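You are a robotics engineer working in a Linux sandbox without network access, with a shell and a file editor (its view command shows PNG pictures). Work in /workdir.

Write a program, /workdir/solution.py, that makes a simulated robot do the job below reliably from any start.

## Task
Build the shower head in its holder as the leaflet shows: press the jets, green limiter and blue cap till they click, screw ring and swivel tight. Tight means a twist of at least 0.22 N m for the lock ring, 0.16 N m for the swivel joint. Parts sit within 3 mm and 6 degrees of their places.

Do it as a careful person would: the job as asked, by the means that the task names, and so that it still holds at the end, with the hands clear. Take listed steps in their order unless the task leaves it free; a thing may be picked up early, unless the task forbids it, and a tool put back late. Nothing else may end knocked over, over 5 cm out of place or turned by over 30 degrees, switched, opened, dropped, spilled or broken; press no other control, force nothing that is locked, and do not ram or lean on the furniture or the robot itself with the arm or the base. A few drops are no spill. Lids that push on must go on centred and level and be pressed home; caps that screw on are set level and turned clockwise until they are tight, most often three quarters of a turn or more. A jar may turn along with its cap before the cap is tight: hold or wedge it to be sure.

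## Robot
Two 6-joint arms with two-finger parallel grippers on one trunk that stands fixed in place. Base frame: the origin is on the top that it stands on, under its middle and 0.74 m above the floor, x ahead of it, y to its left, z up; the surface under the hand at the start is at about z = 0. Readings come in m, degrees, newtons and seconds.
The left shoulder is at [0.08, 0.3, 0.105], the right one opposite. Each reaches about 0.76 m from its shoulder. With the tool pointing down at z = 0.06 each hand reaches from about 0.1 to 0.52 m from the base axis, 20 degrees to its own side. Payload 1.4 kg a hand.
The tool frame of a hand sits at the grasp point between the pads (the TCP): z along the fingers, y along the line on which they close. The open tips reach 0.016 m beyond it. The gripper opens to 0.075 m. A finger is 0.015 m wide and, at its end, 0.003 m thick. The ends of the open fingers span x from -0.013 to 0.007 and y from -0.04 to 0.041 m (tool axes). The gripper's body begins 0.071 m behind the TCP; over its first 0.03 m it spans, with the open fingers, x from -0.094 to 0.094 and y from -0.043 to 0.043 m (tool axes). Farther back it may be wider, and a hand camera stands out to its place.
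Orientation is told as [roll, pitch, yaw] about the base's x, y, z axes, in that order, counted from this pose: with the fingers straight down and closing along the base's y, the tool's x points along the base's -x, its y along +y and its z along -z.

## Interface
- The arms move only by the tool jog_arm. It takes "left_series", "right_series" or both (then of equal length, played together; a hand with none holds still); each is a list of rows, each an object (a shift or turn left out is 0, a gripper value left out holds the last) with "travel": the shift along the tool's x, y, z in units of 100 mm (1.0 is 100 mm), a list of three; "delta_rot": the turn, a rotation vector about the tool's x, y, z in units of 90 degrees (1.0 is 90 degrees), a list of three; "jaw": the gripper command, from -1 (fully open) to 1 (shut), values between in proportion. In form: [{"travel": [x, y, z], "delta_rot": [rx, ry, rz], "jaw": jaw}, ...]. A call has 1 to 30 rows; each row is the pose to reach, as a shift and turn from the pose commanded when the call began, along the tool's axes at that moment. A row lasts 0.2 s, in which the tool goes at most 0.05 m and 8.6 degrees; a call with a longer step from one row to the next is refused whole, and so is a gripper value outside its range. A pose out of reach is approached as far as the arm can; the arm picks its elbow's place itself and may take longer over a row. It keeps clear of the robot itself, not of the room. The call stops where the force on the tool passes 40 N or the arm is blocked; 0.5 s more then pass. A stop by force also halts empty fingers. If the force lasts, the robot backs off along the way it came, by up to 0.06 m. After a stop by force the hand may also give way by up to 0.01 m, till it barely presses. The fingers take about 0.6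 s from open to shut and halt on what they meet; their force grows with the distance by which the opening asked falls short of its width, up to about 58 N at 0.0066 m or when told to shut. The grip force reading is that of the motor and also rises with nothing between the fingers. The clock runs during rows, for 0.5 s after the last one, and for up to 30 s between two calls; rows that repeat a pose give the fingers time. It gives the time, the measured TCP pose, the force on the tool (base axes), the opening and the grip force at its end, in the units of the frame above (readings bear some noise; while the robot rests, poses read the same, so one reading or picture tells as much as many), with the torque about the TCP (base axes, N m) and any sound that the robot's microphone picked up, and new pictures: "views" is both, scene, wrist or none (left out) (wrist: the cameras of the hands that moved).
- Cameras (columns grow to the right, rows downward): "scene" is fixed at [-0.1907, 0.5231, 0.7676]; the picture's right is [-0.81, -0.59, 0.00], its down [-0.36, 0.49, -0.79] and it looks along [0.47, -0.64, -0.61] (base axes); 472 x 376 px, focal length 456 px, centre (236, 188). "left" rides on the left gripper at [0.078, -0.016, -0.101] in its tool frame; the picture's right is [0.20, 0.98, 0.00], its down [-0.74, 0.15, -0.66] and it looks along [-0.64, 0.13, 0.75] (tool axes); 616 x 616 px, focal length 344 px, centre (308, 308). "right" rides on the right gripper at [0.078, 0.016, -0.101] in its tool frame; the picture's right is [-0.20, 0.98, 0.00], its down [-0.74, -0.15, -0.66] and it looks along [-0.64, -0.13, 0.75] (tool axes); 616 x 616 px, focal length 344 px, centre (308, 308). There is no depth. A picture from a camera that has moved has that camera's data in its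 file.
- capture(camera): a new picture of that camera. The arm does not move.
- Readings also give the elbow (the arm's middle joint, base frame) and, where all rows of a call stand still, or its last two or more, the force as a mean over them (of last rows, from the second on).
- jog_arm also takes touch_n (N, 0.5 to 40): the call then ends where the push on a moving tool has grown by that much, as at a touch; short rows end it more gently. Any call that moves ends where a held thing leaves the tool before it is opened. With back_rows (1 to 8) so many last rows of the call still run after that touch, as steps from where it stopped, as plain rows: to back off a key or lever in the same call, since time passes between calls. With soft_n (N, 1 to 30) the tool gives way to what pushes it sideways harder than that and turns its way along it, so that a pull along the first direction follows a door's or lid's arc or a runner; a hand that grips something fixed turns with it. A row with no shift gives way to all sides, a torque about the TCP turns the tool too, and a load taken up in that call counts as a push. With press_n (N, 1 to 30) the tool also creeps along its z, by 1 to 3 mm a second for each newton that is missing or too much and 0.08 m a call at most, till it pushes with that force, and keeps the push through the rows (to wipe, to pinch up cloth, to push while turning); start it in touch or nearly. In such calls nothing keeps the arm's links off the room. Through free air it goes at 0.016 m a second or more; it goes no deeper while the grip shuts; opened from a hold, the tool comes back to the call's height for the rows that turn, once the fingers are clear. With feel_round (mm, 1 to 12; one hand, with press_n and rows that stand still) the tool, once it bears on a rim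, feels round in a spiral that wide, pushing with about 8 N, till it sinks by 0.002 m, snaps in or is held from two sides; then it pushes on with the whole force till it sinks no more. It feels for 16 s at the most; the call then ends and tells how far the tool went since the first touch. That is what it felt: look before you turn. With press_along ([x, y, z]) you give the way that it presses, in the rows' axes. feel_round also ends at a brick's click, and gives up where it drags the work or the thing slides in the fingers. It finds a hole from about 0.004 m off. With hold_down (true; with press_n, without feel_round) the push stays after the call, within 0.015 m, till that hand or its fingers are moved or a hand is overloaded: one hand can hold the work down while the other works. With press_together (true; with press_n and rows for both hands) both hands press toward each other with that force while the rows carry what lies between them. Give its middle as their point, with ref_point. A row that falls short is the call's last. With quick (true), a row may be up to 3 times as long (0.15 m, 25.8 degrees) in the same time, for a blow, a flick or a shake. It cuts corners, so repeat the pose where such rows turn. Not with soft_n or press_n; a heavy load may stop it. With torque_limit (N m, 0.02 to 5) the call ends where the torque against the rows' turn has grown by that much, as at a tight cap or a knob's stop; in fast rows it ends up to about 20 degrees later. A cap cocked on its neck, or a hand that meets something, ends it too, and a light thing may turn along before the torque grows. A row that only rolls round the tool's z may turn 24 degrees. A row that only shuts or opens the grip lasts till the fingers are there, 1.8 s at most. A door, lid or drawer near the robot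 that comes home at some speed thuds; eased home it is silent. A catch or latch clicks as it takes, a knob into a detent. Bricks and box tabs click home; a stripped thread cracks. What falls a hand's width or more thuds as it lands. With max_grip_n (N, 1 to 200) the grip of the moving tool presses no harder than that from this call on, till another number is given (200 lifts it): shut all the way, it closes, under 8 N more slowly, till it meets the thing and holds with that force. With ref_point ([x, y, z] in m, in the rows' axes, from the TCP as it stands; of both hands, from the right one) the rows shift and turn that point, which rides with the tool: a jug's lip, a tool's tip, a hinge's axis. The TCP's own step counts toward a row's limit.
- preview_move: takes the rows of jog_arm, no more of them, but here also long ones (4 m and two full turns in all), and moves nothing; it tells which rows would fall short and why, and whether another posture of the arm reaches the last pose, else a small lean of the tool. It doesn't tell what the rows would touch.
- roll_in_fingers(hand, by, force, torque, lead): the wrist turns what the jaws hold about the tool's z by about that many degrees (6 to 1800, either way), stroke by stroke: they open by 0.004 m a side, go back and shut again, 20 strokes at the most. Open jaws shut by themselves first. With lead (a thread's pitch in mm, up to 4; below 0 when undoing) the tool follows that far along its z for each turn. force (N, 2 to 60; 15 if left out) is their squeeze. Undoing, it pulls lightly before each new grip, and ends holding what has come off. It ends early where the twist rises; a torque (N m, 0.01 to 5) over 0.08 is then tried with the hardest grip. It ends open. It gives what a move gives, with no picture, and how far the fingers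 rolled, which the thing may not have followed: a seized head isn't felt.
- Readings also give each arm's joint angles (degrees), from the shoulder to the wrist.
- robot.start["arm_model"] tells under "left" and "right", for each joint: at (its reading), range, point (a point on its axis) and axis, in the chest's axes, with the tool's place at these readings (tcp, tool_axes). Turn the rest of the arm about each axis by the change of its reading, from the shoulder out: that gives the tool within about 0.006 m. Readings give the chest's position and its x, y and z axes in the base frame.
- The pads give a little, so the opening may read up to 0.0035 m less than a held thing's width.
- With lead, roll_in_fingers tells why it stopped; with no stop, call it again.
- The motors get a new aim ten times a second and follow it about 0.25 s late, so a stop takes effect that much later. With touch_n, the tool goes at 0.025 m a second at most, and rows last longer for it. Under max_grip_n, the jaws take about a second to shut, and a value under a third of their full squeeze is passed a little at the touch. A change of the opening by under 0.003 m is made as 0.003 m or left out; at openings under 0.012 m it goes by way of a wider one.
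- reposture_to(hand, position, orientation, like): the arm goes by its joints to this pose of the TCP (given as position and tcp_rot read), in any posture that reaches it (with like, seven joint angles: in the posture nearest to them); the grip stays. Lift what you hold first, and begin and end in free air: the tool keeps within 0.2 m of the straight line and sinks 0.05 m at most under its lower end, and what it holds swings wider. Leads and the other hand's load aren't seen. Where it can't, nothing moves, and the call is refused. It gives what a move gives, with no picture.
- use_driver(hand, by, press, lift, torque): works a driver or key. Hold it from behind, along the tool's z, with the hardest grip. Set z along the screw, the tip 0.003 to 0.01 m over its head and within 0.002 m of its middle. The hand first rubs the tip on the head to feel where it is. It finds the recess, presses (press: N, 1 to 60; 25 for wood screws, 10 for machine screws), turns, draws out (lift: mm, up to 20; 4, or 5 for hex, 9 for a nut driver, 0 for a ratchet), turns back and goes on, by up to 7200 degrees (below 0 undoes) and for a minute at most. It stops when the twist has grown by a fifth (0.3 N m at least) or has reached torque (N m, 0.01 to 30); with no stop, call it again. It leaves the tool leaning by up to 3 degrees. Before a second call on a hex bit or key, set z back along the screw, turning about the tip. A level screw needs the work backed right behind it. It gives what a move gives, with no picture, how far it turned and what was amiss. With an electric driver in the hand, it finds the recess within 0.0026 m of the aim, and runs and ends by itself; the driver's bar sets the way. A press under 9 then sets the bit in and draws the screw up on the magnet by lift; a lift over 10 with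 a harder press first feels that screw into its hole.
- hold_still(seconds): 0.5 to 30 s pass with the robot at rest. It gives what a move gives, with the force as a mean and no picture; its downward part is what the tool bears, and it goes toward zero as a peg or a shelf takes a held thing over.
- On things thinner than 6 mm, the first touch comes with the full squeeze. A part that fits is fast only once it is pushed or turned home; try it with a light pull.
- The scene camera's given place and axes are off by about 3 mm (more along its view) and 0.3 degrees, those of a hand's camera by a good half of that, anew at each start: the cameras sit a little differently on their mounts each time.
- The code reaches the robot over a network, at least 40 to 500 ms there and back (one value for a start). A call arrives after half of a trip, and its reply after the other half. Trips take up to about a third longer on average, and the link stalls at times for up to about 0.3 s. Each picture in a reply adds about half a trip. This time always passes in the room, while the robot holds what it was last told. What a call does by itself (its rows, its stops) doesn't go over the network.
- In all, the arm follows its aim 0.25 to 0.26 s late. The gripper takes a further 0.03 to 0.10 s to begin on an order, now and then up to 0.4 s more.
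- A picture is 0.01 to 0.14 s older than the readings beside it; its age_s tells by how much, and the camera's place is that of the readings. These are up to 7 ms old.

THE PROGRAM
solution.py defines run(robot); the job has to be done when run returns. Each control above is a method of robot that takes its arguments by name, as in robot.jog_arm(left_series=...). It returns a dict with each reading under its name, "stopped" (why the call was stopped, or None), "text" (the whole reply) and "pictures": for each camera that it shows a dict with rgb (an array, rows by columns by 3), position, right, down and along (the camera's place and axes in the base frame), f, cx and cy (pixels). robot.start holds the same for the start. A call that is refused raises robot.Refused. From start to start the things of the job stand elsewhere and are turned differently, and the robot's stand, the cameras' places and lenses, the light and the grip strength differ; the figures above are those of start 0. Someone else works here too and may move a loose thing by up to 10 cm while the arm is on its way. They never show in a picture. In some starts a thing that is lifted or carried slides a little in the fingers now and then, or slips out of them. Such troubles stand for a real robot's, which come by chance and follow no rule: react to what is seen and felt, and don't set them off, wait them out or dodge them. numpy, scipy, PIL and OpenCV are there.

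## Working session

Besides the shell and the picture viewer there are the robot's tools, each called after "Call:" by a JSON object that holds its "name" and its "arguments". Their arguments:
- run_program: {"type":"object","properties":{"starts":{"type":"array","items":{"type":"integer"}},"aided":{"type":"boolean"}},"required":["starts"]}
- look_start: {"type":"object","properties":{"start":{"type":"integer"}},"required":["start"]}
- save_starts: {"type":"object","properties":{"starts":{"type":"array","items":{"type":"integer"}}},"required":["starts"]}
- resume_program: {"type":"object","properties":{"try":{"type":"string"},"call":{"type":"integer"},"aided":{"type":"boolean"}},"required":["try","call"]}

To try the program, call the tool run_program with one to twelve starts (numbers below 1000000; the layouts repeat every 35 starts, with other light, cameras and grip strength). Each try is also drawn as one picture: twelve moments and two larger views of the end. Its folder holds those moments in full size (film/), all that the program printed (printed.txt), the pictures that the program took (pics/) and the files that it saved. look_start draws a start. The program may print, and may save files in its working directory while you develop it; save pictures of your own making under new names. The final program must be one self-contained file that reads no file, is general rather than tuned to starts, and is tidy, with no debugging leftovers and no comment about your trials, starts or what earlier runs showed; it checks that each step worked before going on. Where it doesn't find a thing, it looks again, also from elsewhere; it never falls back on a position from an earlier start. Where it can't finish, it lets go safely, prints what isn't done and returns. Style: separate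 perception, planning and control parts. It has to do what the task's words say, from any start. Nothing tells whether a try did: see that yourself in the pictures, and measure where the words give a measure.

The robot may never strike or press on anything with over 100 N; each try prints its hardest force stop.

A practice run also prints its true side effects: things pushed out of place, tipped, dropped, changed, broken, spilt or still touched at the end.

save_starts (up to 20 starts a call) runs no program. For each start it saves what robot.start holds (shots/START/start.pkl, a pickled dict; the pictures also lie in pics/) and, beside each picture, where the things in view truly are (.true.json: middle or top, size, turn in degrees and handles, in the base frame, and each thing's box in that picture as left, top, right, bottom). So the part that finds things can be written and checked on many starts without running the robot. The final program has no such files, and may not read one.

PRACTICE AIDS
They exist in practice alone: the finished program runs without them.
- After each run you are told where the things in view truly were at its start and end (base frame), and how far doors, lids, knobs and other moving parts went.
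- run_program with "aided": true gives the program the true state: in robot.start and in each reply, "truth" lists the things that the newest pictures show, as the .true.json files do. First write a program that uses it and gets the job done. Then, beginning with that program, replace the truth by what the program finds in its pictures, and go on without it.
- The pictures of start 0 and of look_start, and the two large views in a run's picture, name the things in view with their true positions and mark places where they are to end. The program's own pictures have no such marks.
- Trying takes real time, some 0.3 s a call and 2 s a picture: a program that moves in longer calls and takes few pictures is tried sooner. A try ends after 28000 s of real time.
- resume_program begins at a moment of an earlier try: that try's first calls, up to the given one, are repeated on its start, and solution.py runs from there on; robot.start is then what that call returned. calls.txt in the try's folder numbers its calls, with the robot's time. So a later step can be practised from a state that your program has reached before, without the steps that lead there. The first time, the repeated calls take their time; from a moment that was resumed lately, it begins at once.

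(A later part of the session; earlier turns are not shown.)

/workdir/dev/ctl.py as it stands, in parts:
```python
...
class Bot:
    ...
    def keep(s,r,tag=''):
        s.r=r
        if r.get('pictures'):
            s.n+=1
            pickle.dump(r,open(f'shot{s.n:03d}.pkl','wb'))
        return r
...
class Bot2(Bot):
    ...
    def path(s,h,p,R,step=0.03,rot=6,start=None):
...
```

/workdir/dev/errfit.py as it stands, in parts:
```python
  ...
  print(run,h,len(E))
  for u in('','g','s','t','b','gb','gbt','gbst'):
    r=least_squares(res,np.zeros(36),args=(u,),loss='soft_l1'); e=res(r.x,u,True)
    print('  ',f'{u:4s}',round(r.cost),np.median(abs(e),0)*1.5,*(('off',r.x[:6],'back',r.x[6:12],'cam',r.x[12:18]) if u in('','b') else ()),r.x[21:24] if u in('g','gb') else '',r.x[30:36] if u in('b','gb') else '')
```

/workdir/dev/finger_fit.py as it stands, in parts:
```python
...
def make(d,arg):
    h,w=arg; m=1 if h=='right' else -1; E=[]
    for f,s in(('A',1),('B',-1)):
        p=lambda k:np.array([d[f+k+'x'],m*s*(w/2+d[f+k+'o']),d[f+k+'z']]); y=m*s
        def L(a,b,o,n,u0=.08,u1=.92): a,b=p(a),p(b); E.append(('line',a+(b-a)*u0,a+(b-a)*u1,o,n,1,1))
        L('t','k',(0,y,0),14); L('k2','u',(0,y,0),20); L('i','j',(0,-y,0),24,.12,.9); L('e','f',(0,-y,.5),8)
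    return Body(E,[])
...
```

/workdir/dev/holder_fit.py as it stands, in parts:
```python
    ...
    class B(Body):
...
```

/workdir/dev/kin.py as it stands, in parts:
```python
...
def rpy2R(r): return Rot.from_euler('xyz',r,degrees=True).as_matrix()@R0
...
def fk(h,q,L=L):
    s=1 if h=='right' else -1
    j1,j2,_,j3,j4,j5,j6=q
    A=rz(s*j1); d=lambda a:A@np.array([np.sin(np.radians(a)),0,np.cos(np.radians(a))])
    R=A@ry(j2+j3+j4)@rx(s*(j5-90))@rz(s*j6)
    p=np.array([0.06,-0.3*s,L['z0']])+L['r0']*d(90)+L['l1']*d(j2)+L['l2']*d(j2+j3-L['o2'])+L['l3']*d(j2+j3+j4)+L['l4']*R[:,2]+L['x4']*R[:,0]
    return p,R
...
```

View /workdir/tmp/a.png

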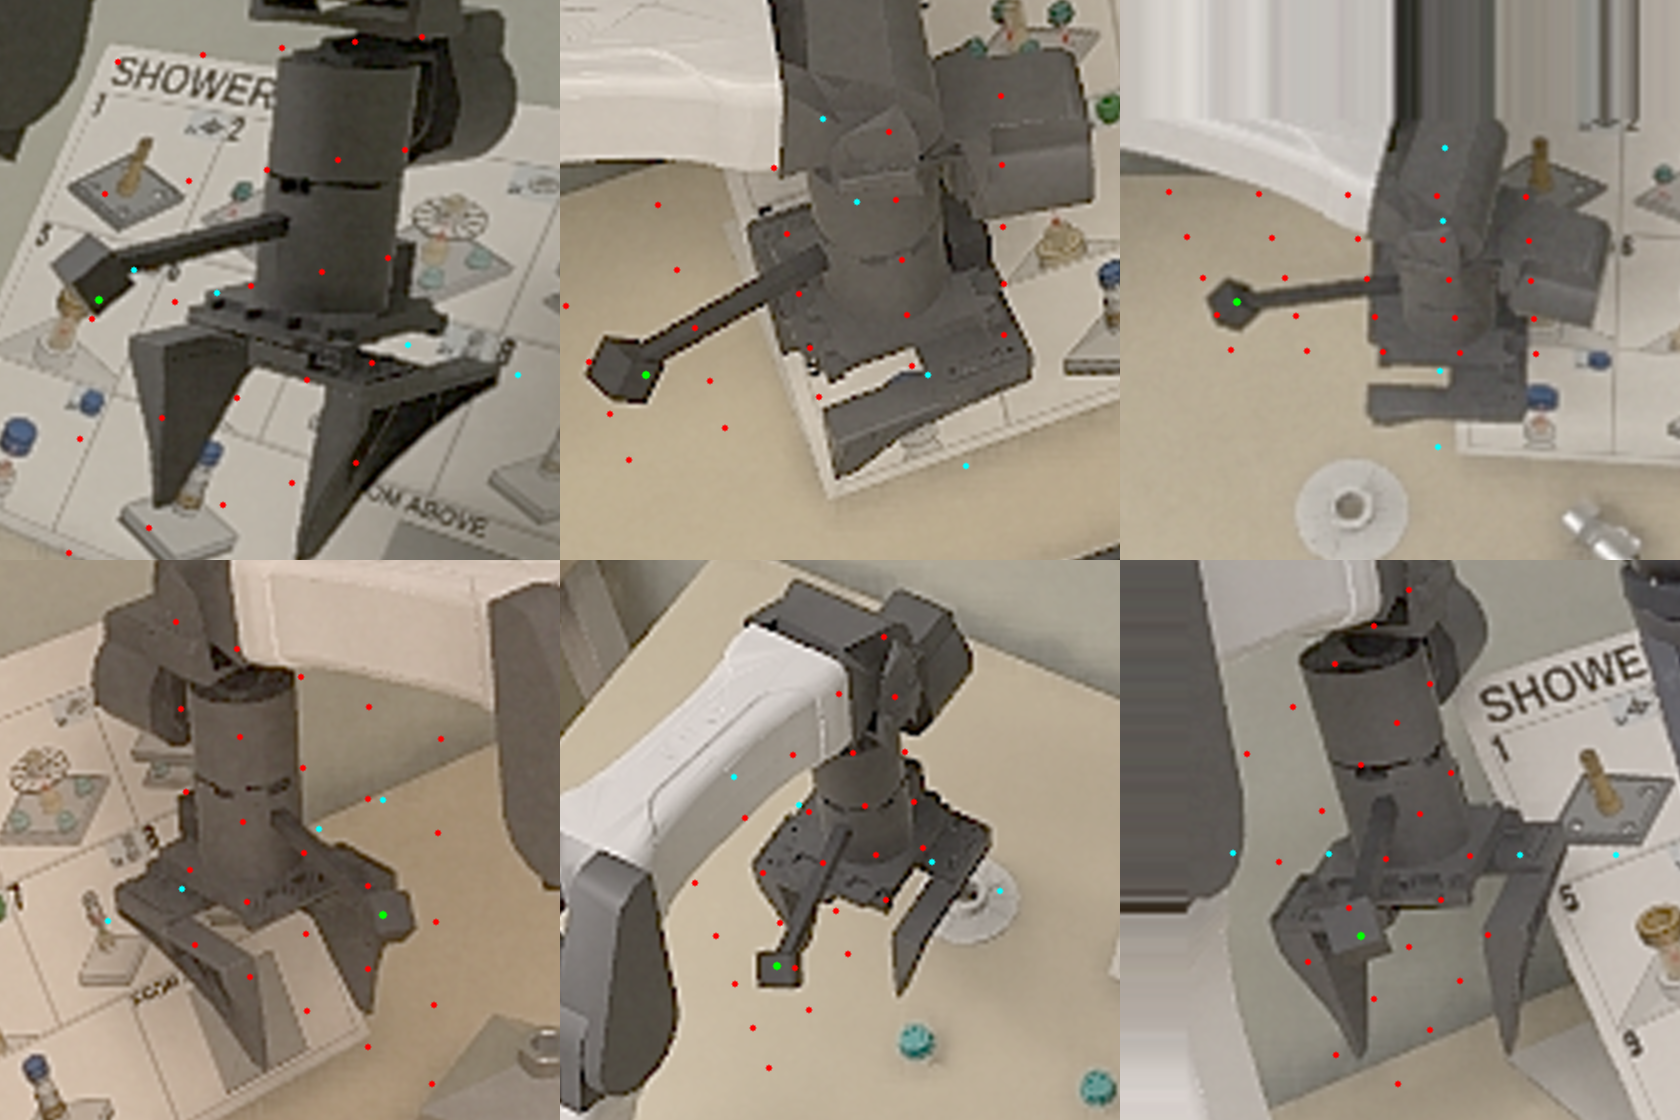

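```bash
mkdir -p /workdir/src; cd /workdir; cat > src/a_geometry.py <<'E'
"""Builds the shower head in its holder, in the order that the leaflet shows.

The file has four parts: geometry and models, perception, planning, control.
Lengths are in metres, joint angles in degrees, poses are 4 x 4 matrices.
"""
import itertools
import math
from collections import namedtuple

import cv2
import numpy as np

MM = 1e-3
X, Y, UP = np.eye(3)


class Trouble(Exception):
    """A step did not work out."""


# =============================================================================
# Geometry
# =============================================================================

def length(vector):
    return float(np.linalg.norm(vector))


def unit(vector):
    return np.asarray(vector, float) / max(length(vector), 1e-12)


def angle_between(one, other):
    return math.degrees(math.acos(np.clip(unit(one) @ unit(other), -1, 1)))


def bearing(vector):
    return math.degrees(math.atan2(vector[1], vector[0]))


def wrapped(degrees, period=360.0):
    return (degrees + period / 2) % period - period / 2


def frame(turn=np.eye(3), place=(0, 0, 0)):
    pose = np.eye(4)
    pose[:3, :3], pose[:3, 3] = turn, place
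    return pose


def shift(vector):
    return frame(place=vector)


def about(axis, degrees, through=(0, 0, 0)):
    """The turn about a line."""
    turn = cv2.Rodrigues(unit(axis) * math.radians(degrees))[0]
    return frame(turn, through - turn @ through)


def inverse(pose):
    return frame(pose[:3, :3].T, -pose[:3, :3].T @ pose[:3, 3])


def carry(pose, points):
    return np.asarray(points) @ pose[:3, :3].T + pose[:3, 3]


def twist(six):
    """The pose given by a shift and a rotation vector."""
    return frame(cv2.Rodrigues(np.array(six[3:], float))[0], six[:3])


def untwist(pose):
    return np.r_[pose[:3, 3], cv2.Rodrigues(pose[:3, :3])[0].ravel()]


def turning(one, other, through=(0, 0, 0)):
    """The shortest turn that takes one direction into the other."""
    axis = np.cross(one, other)
    return about(axis if length(axis) > 1e-9 else X, angle_between(one, other), through)


def between(one, other, share):
    return one @ twist(untwist(inverse(one) @ other) * share)


POINTING_DOWN = frame(np.diag([-1.0, 1.0, -1.0]))


def hand_turn(yaw, lean):
    """Fingers down, then leant forward about the line on which they close."""
    return about(UP, yaw) @ about(Y, -lean) @ POINTING_DOWN


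def pose_from_reading(position, angles):
    roll, pitch, yaw = angles
    return shift(position) @ about(UP, yaw) @ about(Y, pitch) @ about(X, roll) @ POINTING_DOWN


def reading_from_pose(pose):
    turn = (pose @ POINTING_DOWN)[:3, :3]
    angles = math.atan2(turn[2, 1], turn[2, 2]), -math.asin(np.clip(turn[2, 0], -1, 1)), bearing(turn[:, 0])
    return pose[:3, 3].tolist(), [math.degrees(angles[0]), math.degrees(angles[1]), angles[2]]


class Linkage:
    """The ideal six-joint arm that the robot's readings stand for."""

    LOW = np.array([-148.0, -88, 2, -88, 2, -118])
    HIGH = np.array([173.0, 118, 175, 88, 178, 118])
    SHOULDER, UPPER, FORE, CRANK, WRIST, HAND, ASIDE = 0.02, 0.264, 0.2523, 13.76, 0.0764, 0.1639, 0.044

    def __init__(self, side):
        self.sign = 1 if side == "right" else -1
        self.root = np.array([0.06, -0.3 * self.sign, 0.105])

    def chain(self, joints):
        """A point on each joint's axis, the axes, and the tool's pose."""
        swing, upper, fore, wrist, tilt, roll = np.radians(joints)
        out = np.array([math.cos(swing), self.sign * math.sin(swing), 0])
        across = np.array([-out[1], out[0], 0])

        def along(angle):
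            return out * math.sin(angle) + UP * math.cos(angle)

        pitch = upper + fore + wrist
        shoulder = self.root + self.SHOULDER * out
        elbow = shoulder + self.UPPER * along(upper)
        knuckle = elbow + self.FORE * along(upper + fore - math.radians(self.CRANK))
        centre = knuckle + self.WRIST * along(pitch)
        hinge = along(pitch + math.pi / 2)
        tilt, roll = self.sign * (tilt - math.pi / 2), self.sign * roll
        z = along(pitch) * math.cos(tilt) - across * math.sin(tilt)
        side = across * math.cos(tilt) + along(pitch) * math.sin(tilt)
        x = hinge * math.cos(roll) + side * math.sin(roll)
        y = side * math.cos(roll) - hinge * math.sin(roll)
        points = np.array([self.root, shoulder, elbow, knuckle, centre, centre])
        axes = np.array([self.sign * UP, across, across, across, self.sign * hinge, self.sign * z])
        return points, axes, frame(np.array([x, y, z]).T, centre + self.HAND * z + self.ASIDE * x)

    def pose(self, joints):
        return self.chain(joints)[2]

    def jacobian(self, joints, point):
        """How a point of the hand shifts and turns for a radian of each joint."""
        points, axes, _ = self.chain(joints)
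        return np.hstack([np.cross(axes, point - points), axes]).T

    def solve(self, pose):
        """The joints for a tool pose, or None if it is too far."""
        x, y, z = pose[:3, :3].T
        centre = pose[:3, 3] - self.HAND * z - self.ASIDE * x - self.root
        swing = math.atan2(centre[1], centre[0])
        out = np.array([math.cos(swing), math.sin(swing), 0])
        tilt = math.asin(min(1, max(-1, z[0] * out[1] - z[1] * out[0])))
        pitch = math.atan2(z @ out, z[2]) % math.tau
        hinge = out * math.cos(pitch) - UP * math.sin(pitch)
        roll = math.atan2(-(y @ hinge), x @ hinge)
        far = centre @ out - self.SHOULDER - self.WRIST * math.sin(pitch)
        high = centre[2] - self.WRIST * math.cos(pitch)
        cosine = (far ** 2 + high ** 2 - self.UPPER ** 2 - self.FORE ** 2) / (2 * self.UPPER * self.FORE)
        if abs(cosine) > 1:
            return None
        bend = math.acos(cosine)
        upper = math.atan2(far, high) - math.atan2(self.FORE * math.sin(bend), self.UPPER + self.FORE * cosine)
        fore = bend + math.radians(self.CRANK)
        return np.degrees([self.sign * swing, upper, fore, pitch - upper - fore,
                           math.pi / 2 + self.sign * tilt, self.sign * roll])

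    def room(self, joints):
        """Degrees to the nearest joint limit or to the stretched elbow."""
        if joints is None:
            return -math.inf
        return min((joints - self.LOW).min(), (self.HIGH - joints).min(), (joints[2] - self.CRANK) / 4)
E
cat > tmp/t.py <<'E'
import sys; sys.path.insert(0,'dev')
exec(open('src/a_geometry.py').read())
import kin,time
rng=np.random.default_rng(0)
for h in('left','right'):
    L=Linkage(h); e=0
    for i in range(200):
        q=np.array([0,30,70,50,90,0])+rng.uniform(-1,1,6)*[60,30,30,30,50,110]
        p,R=kin.fk(h,np.insert(q,2,0)); T=L.pose(q)
        e=max(e,abs(T-frame(R,p)).max(),abs(L.solve(T)-q).max(),abs(pose_from_reading(*reading_from_pose(T))-T).max(),abs(kin.rpy2R(reading_from_pose(T)[1])-R).max())
        J=L.jacobian(q,T[:3,3]); d=rng.normal(size=6)*1e-2; T2=L.pose(q+d)
        e2=abs(np.r_[T2[:3,3]-T[:3,3],untwist(T2@inverse(T))[3:]]-J@np.radians(d)).max()
    print(e,e2)
t=time.time()
for i in range(1000): L.solve(T)
print(time.time()-t); t=time.time()
for i in range(1000): L.chain(q)
print(time.time()-t)
E
export OMP_NUM_THREADS=1 OPENBLAS_NUM_THREADS=1; python3 tmp/t.py; cd dev; sed -i "s/for u in('','g','s','t','b','gb','gbt','gbst')/for u in('b','gb')/" errfit.py; sed -i "s/if u in('','b') else/if 1 else/; s/if u in('b','gb') else ''/if 1 else ''/" errfit.py; python3 errfit.py
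```

```text
1.2079226507921703e-13 6.357343865955587e-08
1.6342482922482304e-13 2.5418496360762313e-08
0.014926433563232422
0.038828134536743164
007_start33 right 25
   b    27 [0.17 0.37 0.27 0.1  0.08 0.07] off [-0.    0.15 -0.18 -0.27  0.04 -1.4 ] back [0.19 0.03 0.02 0.02 0.07 0.05] cam [-1.54  0.59 -1.33 -0.07 -0.02  0.01]  [-0.17  0.14 -0.25 -0.08 -0.35 -0.  ]
   gb   24 [0.21 0.3  0.3  0.08 0.1  0.07] off [ 0.04 -0.4   0.33 -0.65  0.06 -1.34] back [0.18 0.03 0.02 0.   0.07 0.04] cam [-1.63  0.79 -1.47 -0.04 -0.    0.03] [0.32 0.16 0.22] [-0.08  0.18 -0.14 -0.1  -0.35  0.01]
007_start33 left 14
   b    31 [0.36 0.72 0.92 0.18 0.5  0.09] off [-0.75  1.89 -1.31  5.85 -2.45 -2.91] back [0.16 0.12 0.16 0.13 0.06 0.05] cam [ 1.1   3.4  -2.13  0.21 -0.09 -0.1 ]  [ 1.89  0.21 -1.11 -0.37 -1.26  0.12]
   gb   27 [0.3  0.59 0.66 0.27 0.31 0.1 ] off [-0.64  1.06 -0.87  5.39 -2.51 -2.76] back [0.15 0.09 0.09 0.07 0.07 0.07] cam [ 1.14  3.76 -1.92  0.3  -0.07 -0.07] [0.5  0.43 0.33] [ 2.03  0.24 -0.99 -0.29 -1.22  0.1 ]
007_start17 right 30
   b    82 [0.51 0.3  0.51 0.25 0.29 0.08] off [-1.23  0.8  -0.44  3.51 -3.72  1.53] back [ 0.17 -0.01 -0.02  0.05  0.05  0.06] cam [ 0.91  4.91 -1.61  0.23 -0.   -0.  ]  [ 1.34 -0.33 -0.49 -0.38 -0.88 -0.19]
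   gb   75 [0.5  0.29 0.35 0.28 0.39 0.09] off [-1.22  0.27  1.08  2.57 -3.72  1.56] back [ 0.17  0.02 -0.02  0.03  0.06  0.05] cam [ 0.91  4.91 -1.49  0.24  0.   -0.01] [ 0.42 -0.69  0.68] [ 1.39 -0.32 -0.12 -0.38 -0.89 -0.19]
007_start17 left 5
   b    4 [0.24 0.22 0.22 0.19 0.23 0.07] off [ 0.08  0.35 -2.55  5.04  2.5   0.07] back [-0.08 -0.02 -0.1   0.03  0.14  0.03] cam [ 1.36 -0.24  0.02  0.22  0.1   0.05]  [ 0.78  0.1  -0.43  0.8   0.35 -0.01]
   gb   4 [0.17 0.04 0.27 0.21 0.09 0.07] off [-0.01 -0.09 -1.97  5.19  2.58 -0.15] back [ 0.01 -0.03 -0.14  0.03  0.12  0.03] cam [ 1.38  0.54 -0.32  0.31  0.1   0.05] [ 0.14 -0.55 -0.41] [ 0.69 -0.13 -0.58  0.72  0.45  0.  ]
007_start0 right 29
   b    50 [0.28 0.24 0.33 0.12 0.09 0.04] off [-0.33  0.96  0.12 -0.35 -1.34 -2.76] back [0.17 0.07 0.02 0.07 0.06 0.04] cam [ 0.56  2.34 -4.45 -0.01 -0.03 -0.07]  [ 0.23  0.08 -0.37  0.02 -1.46 -0.05]
   gb   47 [0.29 0.24 0.34 0.12 0.1  0.03] off [-0.32  0.6   1.12 -0.87 -1.32 -2.74] back [0.17 0.06 0.02 0.05 0.06 0.04] cam [ 0.62  2.47 -4.58 -0.01 -0.04 -0.09] [ 0.36 -0.62  0.59] [ 0.25  0.09 -0.16  0.04 -1.4  -0.05]
007_start0 left 10
   b    9 [0.17 0.32 0.32 0.24 0.14 0.05] off [ 0.16  1.15 -1.52 -1.5   1.53  3.05] back [0.21 0.06 0.08 0.07 0.11 0.11] cam [ 4.61  1.03  0.76  0.08 -0.1  -0.24]  [-1.47  0.34  0.19  0.23 -0.23 -0.03]
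   gb   9 [0.17 0.28 0.42 0.23 0.14 0.05] off [ 0.19  0.94 -1.67 -1.46  1.53  3.09] back [0.21 0.06 0.07 0.06 0.1  0.1 ] cam [ 4.01  0.74  0.92  0.13 -0.07 -0.19] [0.11 0.28 0.13] [-1.36  0.29  0.14  0.15 -0.22 -0.03]
```

```bash
cd /workdir; cat > src/b_models.py <<'E'
# =============================================================================
# Models: the shapes of the holder, the parts and the fingers (given in mm)
# =============================================================================

# Points on edges, each with the edge's direction and the way out of the surface.
# contrast: +1 if the outside is brighter, -1 if darker, 0 if it can be either.
# rim: the point counts only where it lies on the body's outline.
Edges = namedtuple("Edges", "points tangents outwards contrast rim")


def edges_at(points, tangents, outwards, contrast, rim):
    count = len(points)
    return Edges(points * MM, np.broadcast_to(tangents, (count, 3)), np.broadcast_to(outwards, (count, 3)),
                 np.full(count, contrast), np.full(count, rim))


def joined(edge_sets):
    return Edges(*map(np.concatenate, zip(*edge_sets)))


def spokes(angles):
    return np.c_[np.cos(angles), np.sin(angles), np.zeros(len(angles))]


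def circle(radius, height, centre=(0, 0), contrast=0, rim=False):
    count = 8 * round(1 + radius / 4)
    out = spokes((np.arange(count) + 0.5) * math.tau / count)
    return edges_at(out * radius + (*centre, height), np.cross(UP, out), out, contrast, rim)


def line(start, end, outward, contrast=0, rim=False, count=24):
    start, way = np.array(start, float), np.subtract(end, start)
    shares = np.linspace(0.07, 0.93, count)[:, None]
    return edges_at(start + shares * way, unit(way), np.array(outward, float), contrast, rim)


def corners(half_x, half_y, height):
    return np.array([(half_x, half_y, height), (-half_x, half_y, height),
                     (-half_x, -half_y, height), (half_x, -half_y, height)], float)


def rectangle(half_x, half_y, height, contrast=0, rim=False):
    ends = corners(half_x, half_y, height)
    return joined(line(a, b, np.cross(unit(b - a), UP), contrast, rim) for a, b in zip(ends, np.roll(ends, -1, 0)))


def cone(low, high, sides=24):
    """The half-spaces of a convex solid, from (distance to the faces, height) below and above."""
    slope = (high[0] - low[0]) / (high[1] - low[1])
    norm = math.hypot(1, slope)
    normals = (spokes(np.arange(sides) * math.tau / sides) - slope * UP) / norm
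    limits = np.r_[np.full(sides, (low[0] - slope * low[1]) / norm), high[1], -low[1]]
    return np.vstack([normals, UP, -UP]), limits * MM


def block(half_x, half_y, bottom, top):
    return np.vstack([np.eye(3), -np.eye(3)]), np.array([half_x, half_y, top, half_x, half_y, -bottom]) * MM


class Body:
    """A shape as a camera sees it: fixed edges, a turned profile, and solids that hide things."""

    def __init__(self, edges=(), solids=(), profile=()):
        self.profile = np.array(profile, float).reshape(-1, 2)
        self.flanks = [(a, b) for a, b in zip(self.profile, self.profile[1:]) if b[1] > a[1]]
        self.edges = joined([*edges, *(circle(r, z, rim=True) for r, z in self.profile)])
        self.solids = [*solids, *(cone(a * (0.99, 1), b * (0.99, 1)) for a, b in self.flanks)]

    def outline(self, eye):
        """The edges with the limbs of the round flanks, seen from a point in the body's frame."""
        found = [self.edges]
        for low, high in self.flanks:
            slope = (high[0] - low[0]) / (high[1] - low[1])
            cosine = (low[0] + slope * (eye[2] / MM - low[1])) / max(length(eye[:2]) / MM, 1e-6)
            count = round((high[1] - low[1]) / 1.6)
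            if abs(cosine) < 0.98 and count > 1:
                for out in spokes(math.atan2(eye[1], eye[0]) + math.acos(cosine) * np.array([1, -1])):
                    found.append(line(out * low[0] + UP * low[1], out * high[0] + UP * high[1], out, 0, True, count))
        return joined(found)

    def hides(self, eye, points, margin=0.0):
        """Whether the body lies on the way from the eye to each point."""
        hidden = np.zeros(len(points), bool)
        for normals, limits in self.solids:
            slack, rate = limits + margin - points @ normals.T, (eye - points) @ normals.T
            share = slack / np.where(np.abs(rate) < 1e-12, 1e-12, rate)
            hidden |= np.where(rate < 0, share, 0).max(1).clip(0) < np.where(rate >= 0, share, 1).min(1).clip(max=1)
        return hidden
E
cat > src/c_vision.py <<'E'
# =============================================================================
# Perception: pictures, and fitting the models' edges to them
# =============================================================================

class Picture:
    def __init__(self, data):
        self.rgb = np.ascontiguousarray(data["rgb"]).astype(np.float32) / 255
        self.lab = cv2.cvtColor(self.rgb, cv2.COLOR_RGB2Lab)
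        self.size = np.array(self.rgb.shape[1::-1])
        self.focal, self.centre = float(data["f"]), np.array([data["cx"], data["cy"]]) - 0.5
        left, _, right = np.linalg.svd(np.array([data["right"], data["down"], data["along"]]).T)
        self.told = frame(left @ right, data["position"])
        self.covered = np.zeros(self.rgb.shape[:2], bool)

    def pixels(self, points):
        """Where points of the camera's frame show."""
        return points[..., :2] / np.maximum(points[..., 2:], 1e-3) * self.focal + self.centre

    def rays(self, pixels):
        flat = (np.asarray(pixels, float) - self.centre) / self.focal
        return np.concatenate([flat, np.ones(flat.shape[:-1] + (1,))], -1)

    def shows(self, points):
        """Whether points of the camera's frame are in the picture and clear of the gripper."""
        pixels = self.pixels(points)
        inside = (points[:, 2] > 0.02) & (pixels > 3).all(1) & (pixels < self.size - 4).all(1)
        columns, rows = np.rint(pixels[inside]).astype(int).T
        inside[inside] = ~self.covered[rows, columns]
        return inside


def sampled(image, pixels):
    pixels = pixels.astype(np.float32)
    return cv2.remap(image, pixels[..., 0], pixels[..., 1], cv2.INTER_LINEAR, borderMode=cv2.BORDER_REPLICATE)


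class Trace:
    """The visible edge points of a body in a picture; pose takes the body to the camera's frame."""

    def __init__(self, picture, body, pose, screens=()):
        eye = inverse(pose)[:3, 3]
        edges = body.outline(eye)
        points = carry(pose, edges.points)
        pixels = picture.pixels(points)
        along = picture.pixels(carry(pose, edges.points + 1e-4 * edges.tangents)) - pixels
        out = picture.pixels(carry(pose, edges.points + 1e-4 * edges.outwards)) - pixels
        normals = along[:, ::-1] * (1, -1) / (np.linalg.norm(along, axis=1, keepdims=True) + 1e-12)
        normals *= np.where((normals * out).sum(1) < 0, -1, 1)[:, None]
        seen = picture.shows(points)
        seen[seen] = ~body.hides(eye, edges.points[seen], -0.15 * MM)
        rims = seen & edges.rim
        beside = pixels[rims] + normals[rims] * (0.25 * MM * picture.focal / points[rims, 2:])
        seen[rims] = ~body.hides(eye, carry(inverse(pose), picture.rays(beside) * (points[rims, 2:] + 0.2)))
        for screen, screen_pose in screens:
            back = inverse(screen_pose)
            seen[seen] = ~screen.hides(back[:3, 3], carry(back, points[seen]), 0.7 * MM)
        self.picture, self.pose, self.count, self.index = picture, pose, int(seen.sum()), np.flatnonzero(seen)
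        self.own, self.points, self.pixels = edges.points[seen], points[seen], pixels[seen]
        self.normals, self.contrast, self.rim = normals[seen], edges.contrast[seen], edges.rim[seen]

    def strength(self, reach):
        """How much the picture changes at each half-pixel step across each edge point."""
        steps = np.arange(-reach - 1, reach + 1.01, 0.5)
        across = self.pixels[:, None] + steps[:, None] * self.normals[:, None]
        along = self.normals[:, None, ::-1] * (1, -1)
        colours = sum(sampled(self.picture.lab, across + k * along) for k in (-1, 0, 1)) / 3
        change = (colours[:, 3:-1] - colours[:, 1:-3]) / 2 + (colours[:, 4:] - colours[:, :-4]) / 4
        signed = np.maximum(change[..., 0] * self.contrast[:, None], 0)
        return steps[2:-2], np.where(self.contrast[:, None], signed, np.linalg.norm(change * (1, 1.3, 1.3), axis=2))

    def offsets(self, reach):
        """How far out of each point the picture's edge lies, and how clear it is (0 to 1)."""
        steps, strength = self.strength(reach)
        inner = strength[:, 1:-1]
        peaks = (inner >= strength[:, :-2]) & (inner > strength[:, 2:])
        scores = peaks * np.sqrt(inner) * np.exp(-(steps[1:-1] / reach) ** 2)
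        best = scores.argmax(1) + 1
        before, top, after = (strength[np.arange(self.count), best + k] for k in (-1, 0, 1))
        fine = np.clip((before - after) / 2 / np.minimum(before - 2 * top + after, -1e-6), -0.5, 0.5)
        return steps[best] + fine / 2, (scores.max(1) > 0) * top ** 2 / (top ** 2 + 9)

    def jacobian(self):
        """How far each point moves across its edge when the body shifts and turns in its own frame."""
        depth = self.points[:, 2:]
        inward = -(self.normals * self.points[:, :2]).sum(1, keepdims=True) / depth
        slope = np.hstack([self.normals, inward]) * self.picture.focal / depth @ self.pose[:3, :3]
        return np.hstack([slope, np.cross(self.own, slope)])


# pose: body to camera; quality: the share of edge points that agree; information: from the picture alone.
Match = namedtuple("Match", "pose quality count information")


def leeway(millimetres, degrees):
    """The information of a guess that may be off by so much along and about the three axes."""
    spread = np.r_[np.broadcast_to(millimetres, 3) * MM, np.radians(np.broadcast_to(degrees, 3))]
    return np.diag(spread ** -2.0)


def fit_edges(picture, body, guess, prior, reaches=(6, 4, 2.5, 2), screens=()):
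    """Moves a guessed pose till the body's edges lie on those of the picture."""
    pose = guess
    for reach in reaches:
        trace = Trace(picture, body, pose, screens)
        if trace.count < 8:
            return Match(pose, 0.0, trace.count, np.zeros((6, 6)))
        (offsets, clarity), slopes = trace.offsets(reach), trace.jacobian()
        pull, step = prior @ untwist(inverse(guess) @ pose), np.zeros(6)
        for scale in np.geomspace(reach * 0.7, max(reach * 0.15, 0.45), 7):
            weights = clarity / (1 + ((offsets - slopes @ step) / scale) ** 2) ** 2 / max(scale, 0.8) ** 2
            information = slopes.T @ (slopes * weights[:, None])
            step = np.linalg.solve(information + prior, slopes.T @ (weights * offsets) - pull)
        pose = pose @ twist(step)
    agree = np.abs(offsets - slopes @ step) < 0.9
    return Match(pose, float((clarity * agree).mean()), trace.count, information)


def slide_onto_edges(picture, body, guess, span, screens=()):
    """The guess, shifted across the picture by up to span pixels to where most edges agree."""
    trace = Trace(picture, body, guess, screens)
    if trace.count < 8:
        return guess
    steps, strength = trace.strength(span * 1.42 + 2)
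    strength = cv2.GaussianBlur(strength / (strength + 5), (0, 0), sigmaX=min(1 + span / 12, 3), sigmaY=0.01)
    ticks = np.linspace(-span, span, min(2 * round(span) + 1, 51))
    moves = np.stack(np.meshgrid(ticks, ticks), -1).reshape(-1, 2)
    cells = np.rint((moves @ trace.normals.T - steps[0]) * 2).astype(int)
    best = moves[strength[np.arange(trace.count), cells].sum(1).argmax()]
    middle = trace.pixels.mean(0)
    return turning(picture.rays(middle), picture.rays(middle + best)) @ guess
E
cat > dev/lib.py <<'E'
"""dev loader: executes the source files into one namespace"""
import glob,pickle,sys,os,time,json
for _f in sorted(glob.glob('/workdir/src/*.py')): exec(compile(open(_f).read(),_f,'exec'))
np.set_printoptions(suppress=True,linewidth=200,precision=2)
def draw(pic,items,sc=3,crop='auto',gamma=0.7,text=None,pad=12):
    im=cv2.resize((255*pic.rgb[:,:,::-1]**gamma).astype(np.uint8),None,fx=sc,fy=sc,interpolation=cv2.INTER_CUBIC); U=[]
    for it in items:
        t=Trace(pic,*it)
        if not t.count: continue
        off,cl=t.offsets(2); U.append(t.pixels)
        for uv,o,c in zip(t.pixels,off,cl):
            cv2.circle(im,tuple(np.rint(((uv+.5)*sc-.5)*4).astype(int)),5,(0,255,0) if abs(o)<.7 and c>.3 else (0,0,255),-1,cv2.LINE_AA,2)
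    if isinstance(crop,str) and U:
        u=np.vstack(U); lo=np.maximum(u.min(0)-pad,0)*sc; hi=(u.max(0)+pad)*sc; im=im[int(lo[1]):int(hi[1]),int(lo[0]):int(hi[0])]
    elif crop is not None and not isinstance(crop,str): im=im[int(crop[1]*sc):int(crop[3]*sc),int(crop[0]*sc):int(crop[2]*sc)]
    im=np.ascontiguousarray(im[::-1,::-1] if pic.size[0]==616 else im)
    if text: cv2.putText(im,text,(4,18),0,0.6,(0,255,255),2)
    return im
def tile(ims,cols,size=None,name='a',texts=None):
    if size: ims=[cv2.resize(i,None,fx=size/max(i.shape[:2]),fy=size/max(i.shape[:2]),interpolation=cv2.INTER_AREA) for i in ims]
    if texts:
        for i,t in zip(ims,texts): cv2.putText(i,str(t),(4,14),0,0.5,(0,255,255),1,cv2.LINE_AA)
    H=max(i.shape[0] for i in ims);W=max(i.shape[1] for i in ims)
    ims=[np.pad(i,((0,H-i.shape[0]),(0,W-i.shape[1]),(0,0))) for i in ims]
    while len(ims)%cols: ims.append(ims[0]*0)
    cv2.imwrite(f'/workdir/tmp/{name}.png',np.vstack([np.hstack(ims[i:i+cols]) for i in range(0,len(ims),cols)]))
def bundle(make,dims,free,obs,rounds=4,reach=2.5,dsd=1.0):
    """obs: list of (picture, pose, prior, screens); dims in mm"""
    dims=dict(dims); poses=[o[1] for o in obs]
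    for it in range(rounds):
        body=make(dims); pert=[make({**dims,k:dims[k]+1e-4}) for k in free]; D=[]
        for (pic,T0,Pr,scr),T in zip(obs,poses):
            t=Trace(pic,body,T,scr); off,cl=t.offsets(reach); J=t.jacobian(); eye=inverse(T)[:3,3]; n=len(body.outline(eye).points); cols=[]
            for b in pert:
                P=b.outline(eye).points
                cols.append(((P[t.index]-t.own)*J[:,:3]).sum(1)/1e-4 if len(P)==n else np.zeros(t.count))
            D.append((off,cl,J,np.stack(cols,1),Pr,untwist(inverse(T0)@T)))
        xs=[np.zeros(6) for _ in obs]; d=np.zeros(len(free))
        for s in np.geomspace(reach*.7,.45,7):
            A=np.eye(len(free))/dsd**2; g=np.zeros(len(free)); keep=[]
            for (off,cl,J,Jd,Pr,e),x in zip(D,xs):
                r=off-J@x-Jd@d; w=cl/(1+(r/s)**2)**2
                Hi=np.linalg.inv(J.T@(J*w[:,None])+Pr); B=J.T@(Jd*w[:,None]); gp=J.T@(w*off)-Pr@e
                A+=Jd.T@(Jd*w[:,None])-B.T@Hi@B; g+=Jd.T@(w*off)-B.T@Hi@gp; keep.append((Hi,B,gp))
            d=np.linalg.solve(A,g); xs=[Hi@(gp-B@d) for Hi,B,gp in keep]
        for k,dd in zip(free,d): dims[k]=float(dims[k]+dd)
        poses=[T@twist(x) for T,x in zip(poses,xs)]
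    return dims,poses,dict(zip(free,np.sqrt(np.diag(np.linalg.inv(A))).round(2).tolist()))
E
python3 - <<'E'
import pickle,numpy as np
d=pickle.load(open('/workdir/tmp/finger.pkl','rb')); print({k:round(v*1000,2) for k,v in d.items()})
E
cat dev/pnp_all.py
```

```text
{'Atx': np.float64(6.21), 'Ato': np.float64(2.61), 'Atz': np.float64(16.68), 'Akx': np.float64(6.05), 'Ako': np.float64(7.4), 'Akz': np.float64(-9.46), 'Aux': np.float64(5.63), 'Auo': np.float64(24.87), 'Auz': np.float64(-51.42), 'Aix': np.float64(-4.97), 'Aio': np.float64(-0.51), 'Aiz': np.float64(14.51), 'Ajx': np.float64(-45.03), 'Ajo': np.float64(2.16), 'Ajz': np.float64(-28.49), 'Btx': np.float64(5.63), 'Bto': np.float64(2.72), 'Btz': np.float64(16.45), 'Bkx': np.float64(5.81), 'Bko': np.float64(6.92), 'Bkz': np.float64(-8.26), 'Bux': np.float64(6.32), 'Buo': np.float64(21.93), 'Buz': np.float64(-47.23), 'Bix': np.float64(-4.8), 'Bio': np.float64(-0.58), 'Biz': np.float64(17.09), 'Bjx': np.float64(-44.93), 'Bjo': np.float64(1.54), 'Bjz': np.float64(-28.84), 'Bfx': np.float64(5.12), 'Bfo': np.float64(0.08), 'Bfz': np.float64(16.18), 'Afx': np.float64(5.1), 'Afo': np.float64(0.11), 'Afz': np.float64(14.66), 'Aex': np.float64(-6.0), 'Aeo': np.float64(0.08), 'Aez': np.float64(14.16), 'Bex': np.float64(-5.98), 'Beo': np.float64(0.05), 'Bez': np.float64(16.04), 'Ak2x': np.float64(6.04), 'Ak2o': np.float64(7.67), 'Ak2z': np.float64(-11.34), 'Bk2x': np.float64(5.89), 'Bk2o': np.float64(6.42), 'Bk2z': np.float64(-8.91)}
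import pickle,numpy as np,cv2,sys
from holder_fit import *
d0.update({k:v/1000 for k,v in dict(zp=20,hc=34,hr=9.76,bx=73.7,by=89.7,zb=10.5,ox=55,oy=82,oz=13.4,orr=4,rb=6.3,rt=9.15,rs=10.05,rs2=10.05,rc=13.85,zc=33.6,z0=1.35,bx0=73.7,by0=89.6).items()})
for run,c in(('007_start33',(0.36,-0.008)),('007_start17',(0.36,-0.108)),('007_start0',(0.31,-0.258))):
    L=pickle.load(open(f'../runs/{run}/log.pkl','rb')); H=frame(np.eye(3),(*c,0)); out=[]; b=make(d0); gs=[]
    for e in L:
        if e['tag']!='view': continue
        v=View(pickle.load(open(f"../runs/{run}/shot{e['n']:03d}.pkl",'rb'))['pictures'][e['h']])
        mask=np.zeros((616,616),bool); mask[232:]=True; best=None
        for a in(-3,0,3):
          for k in(0,):
            try:
                T=frame(rz(a),(0,0,k))@inv(v.told)@H; T=coarse(v,b,T,50,mask); T,m=fit(v,b,T,mask=mask)
            except Exception: continue
            if m is not None and(best is None or m['good']>best[1]['good']): best=T,m
        if best is None: continue
        T,m=best; gs.append(round(m['good'],2))
        if m['good']>0.7 and len(m['r'])>110: out.append((e,H@inv(T),v.told,m['H']))
    print(run,len(out),np.round(np.percentile(gs,[10,50,90]),2)); pickle.dump((out,c),open(f'../tmp/pnp_{run}.pkl','wb'))
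```

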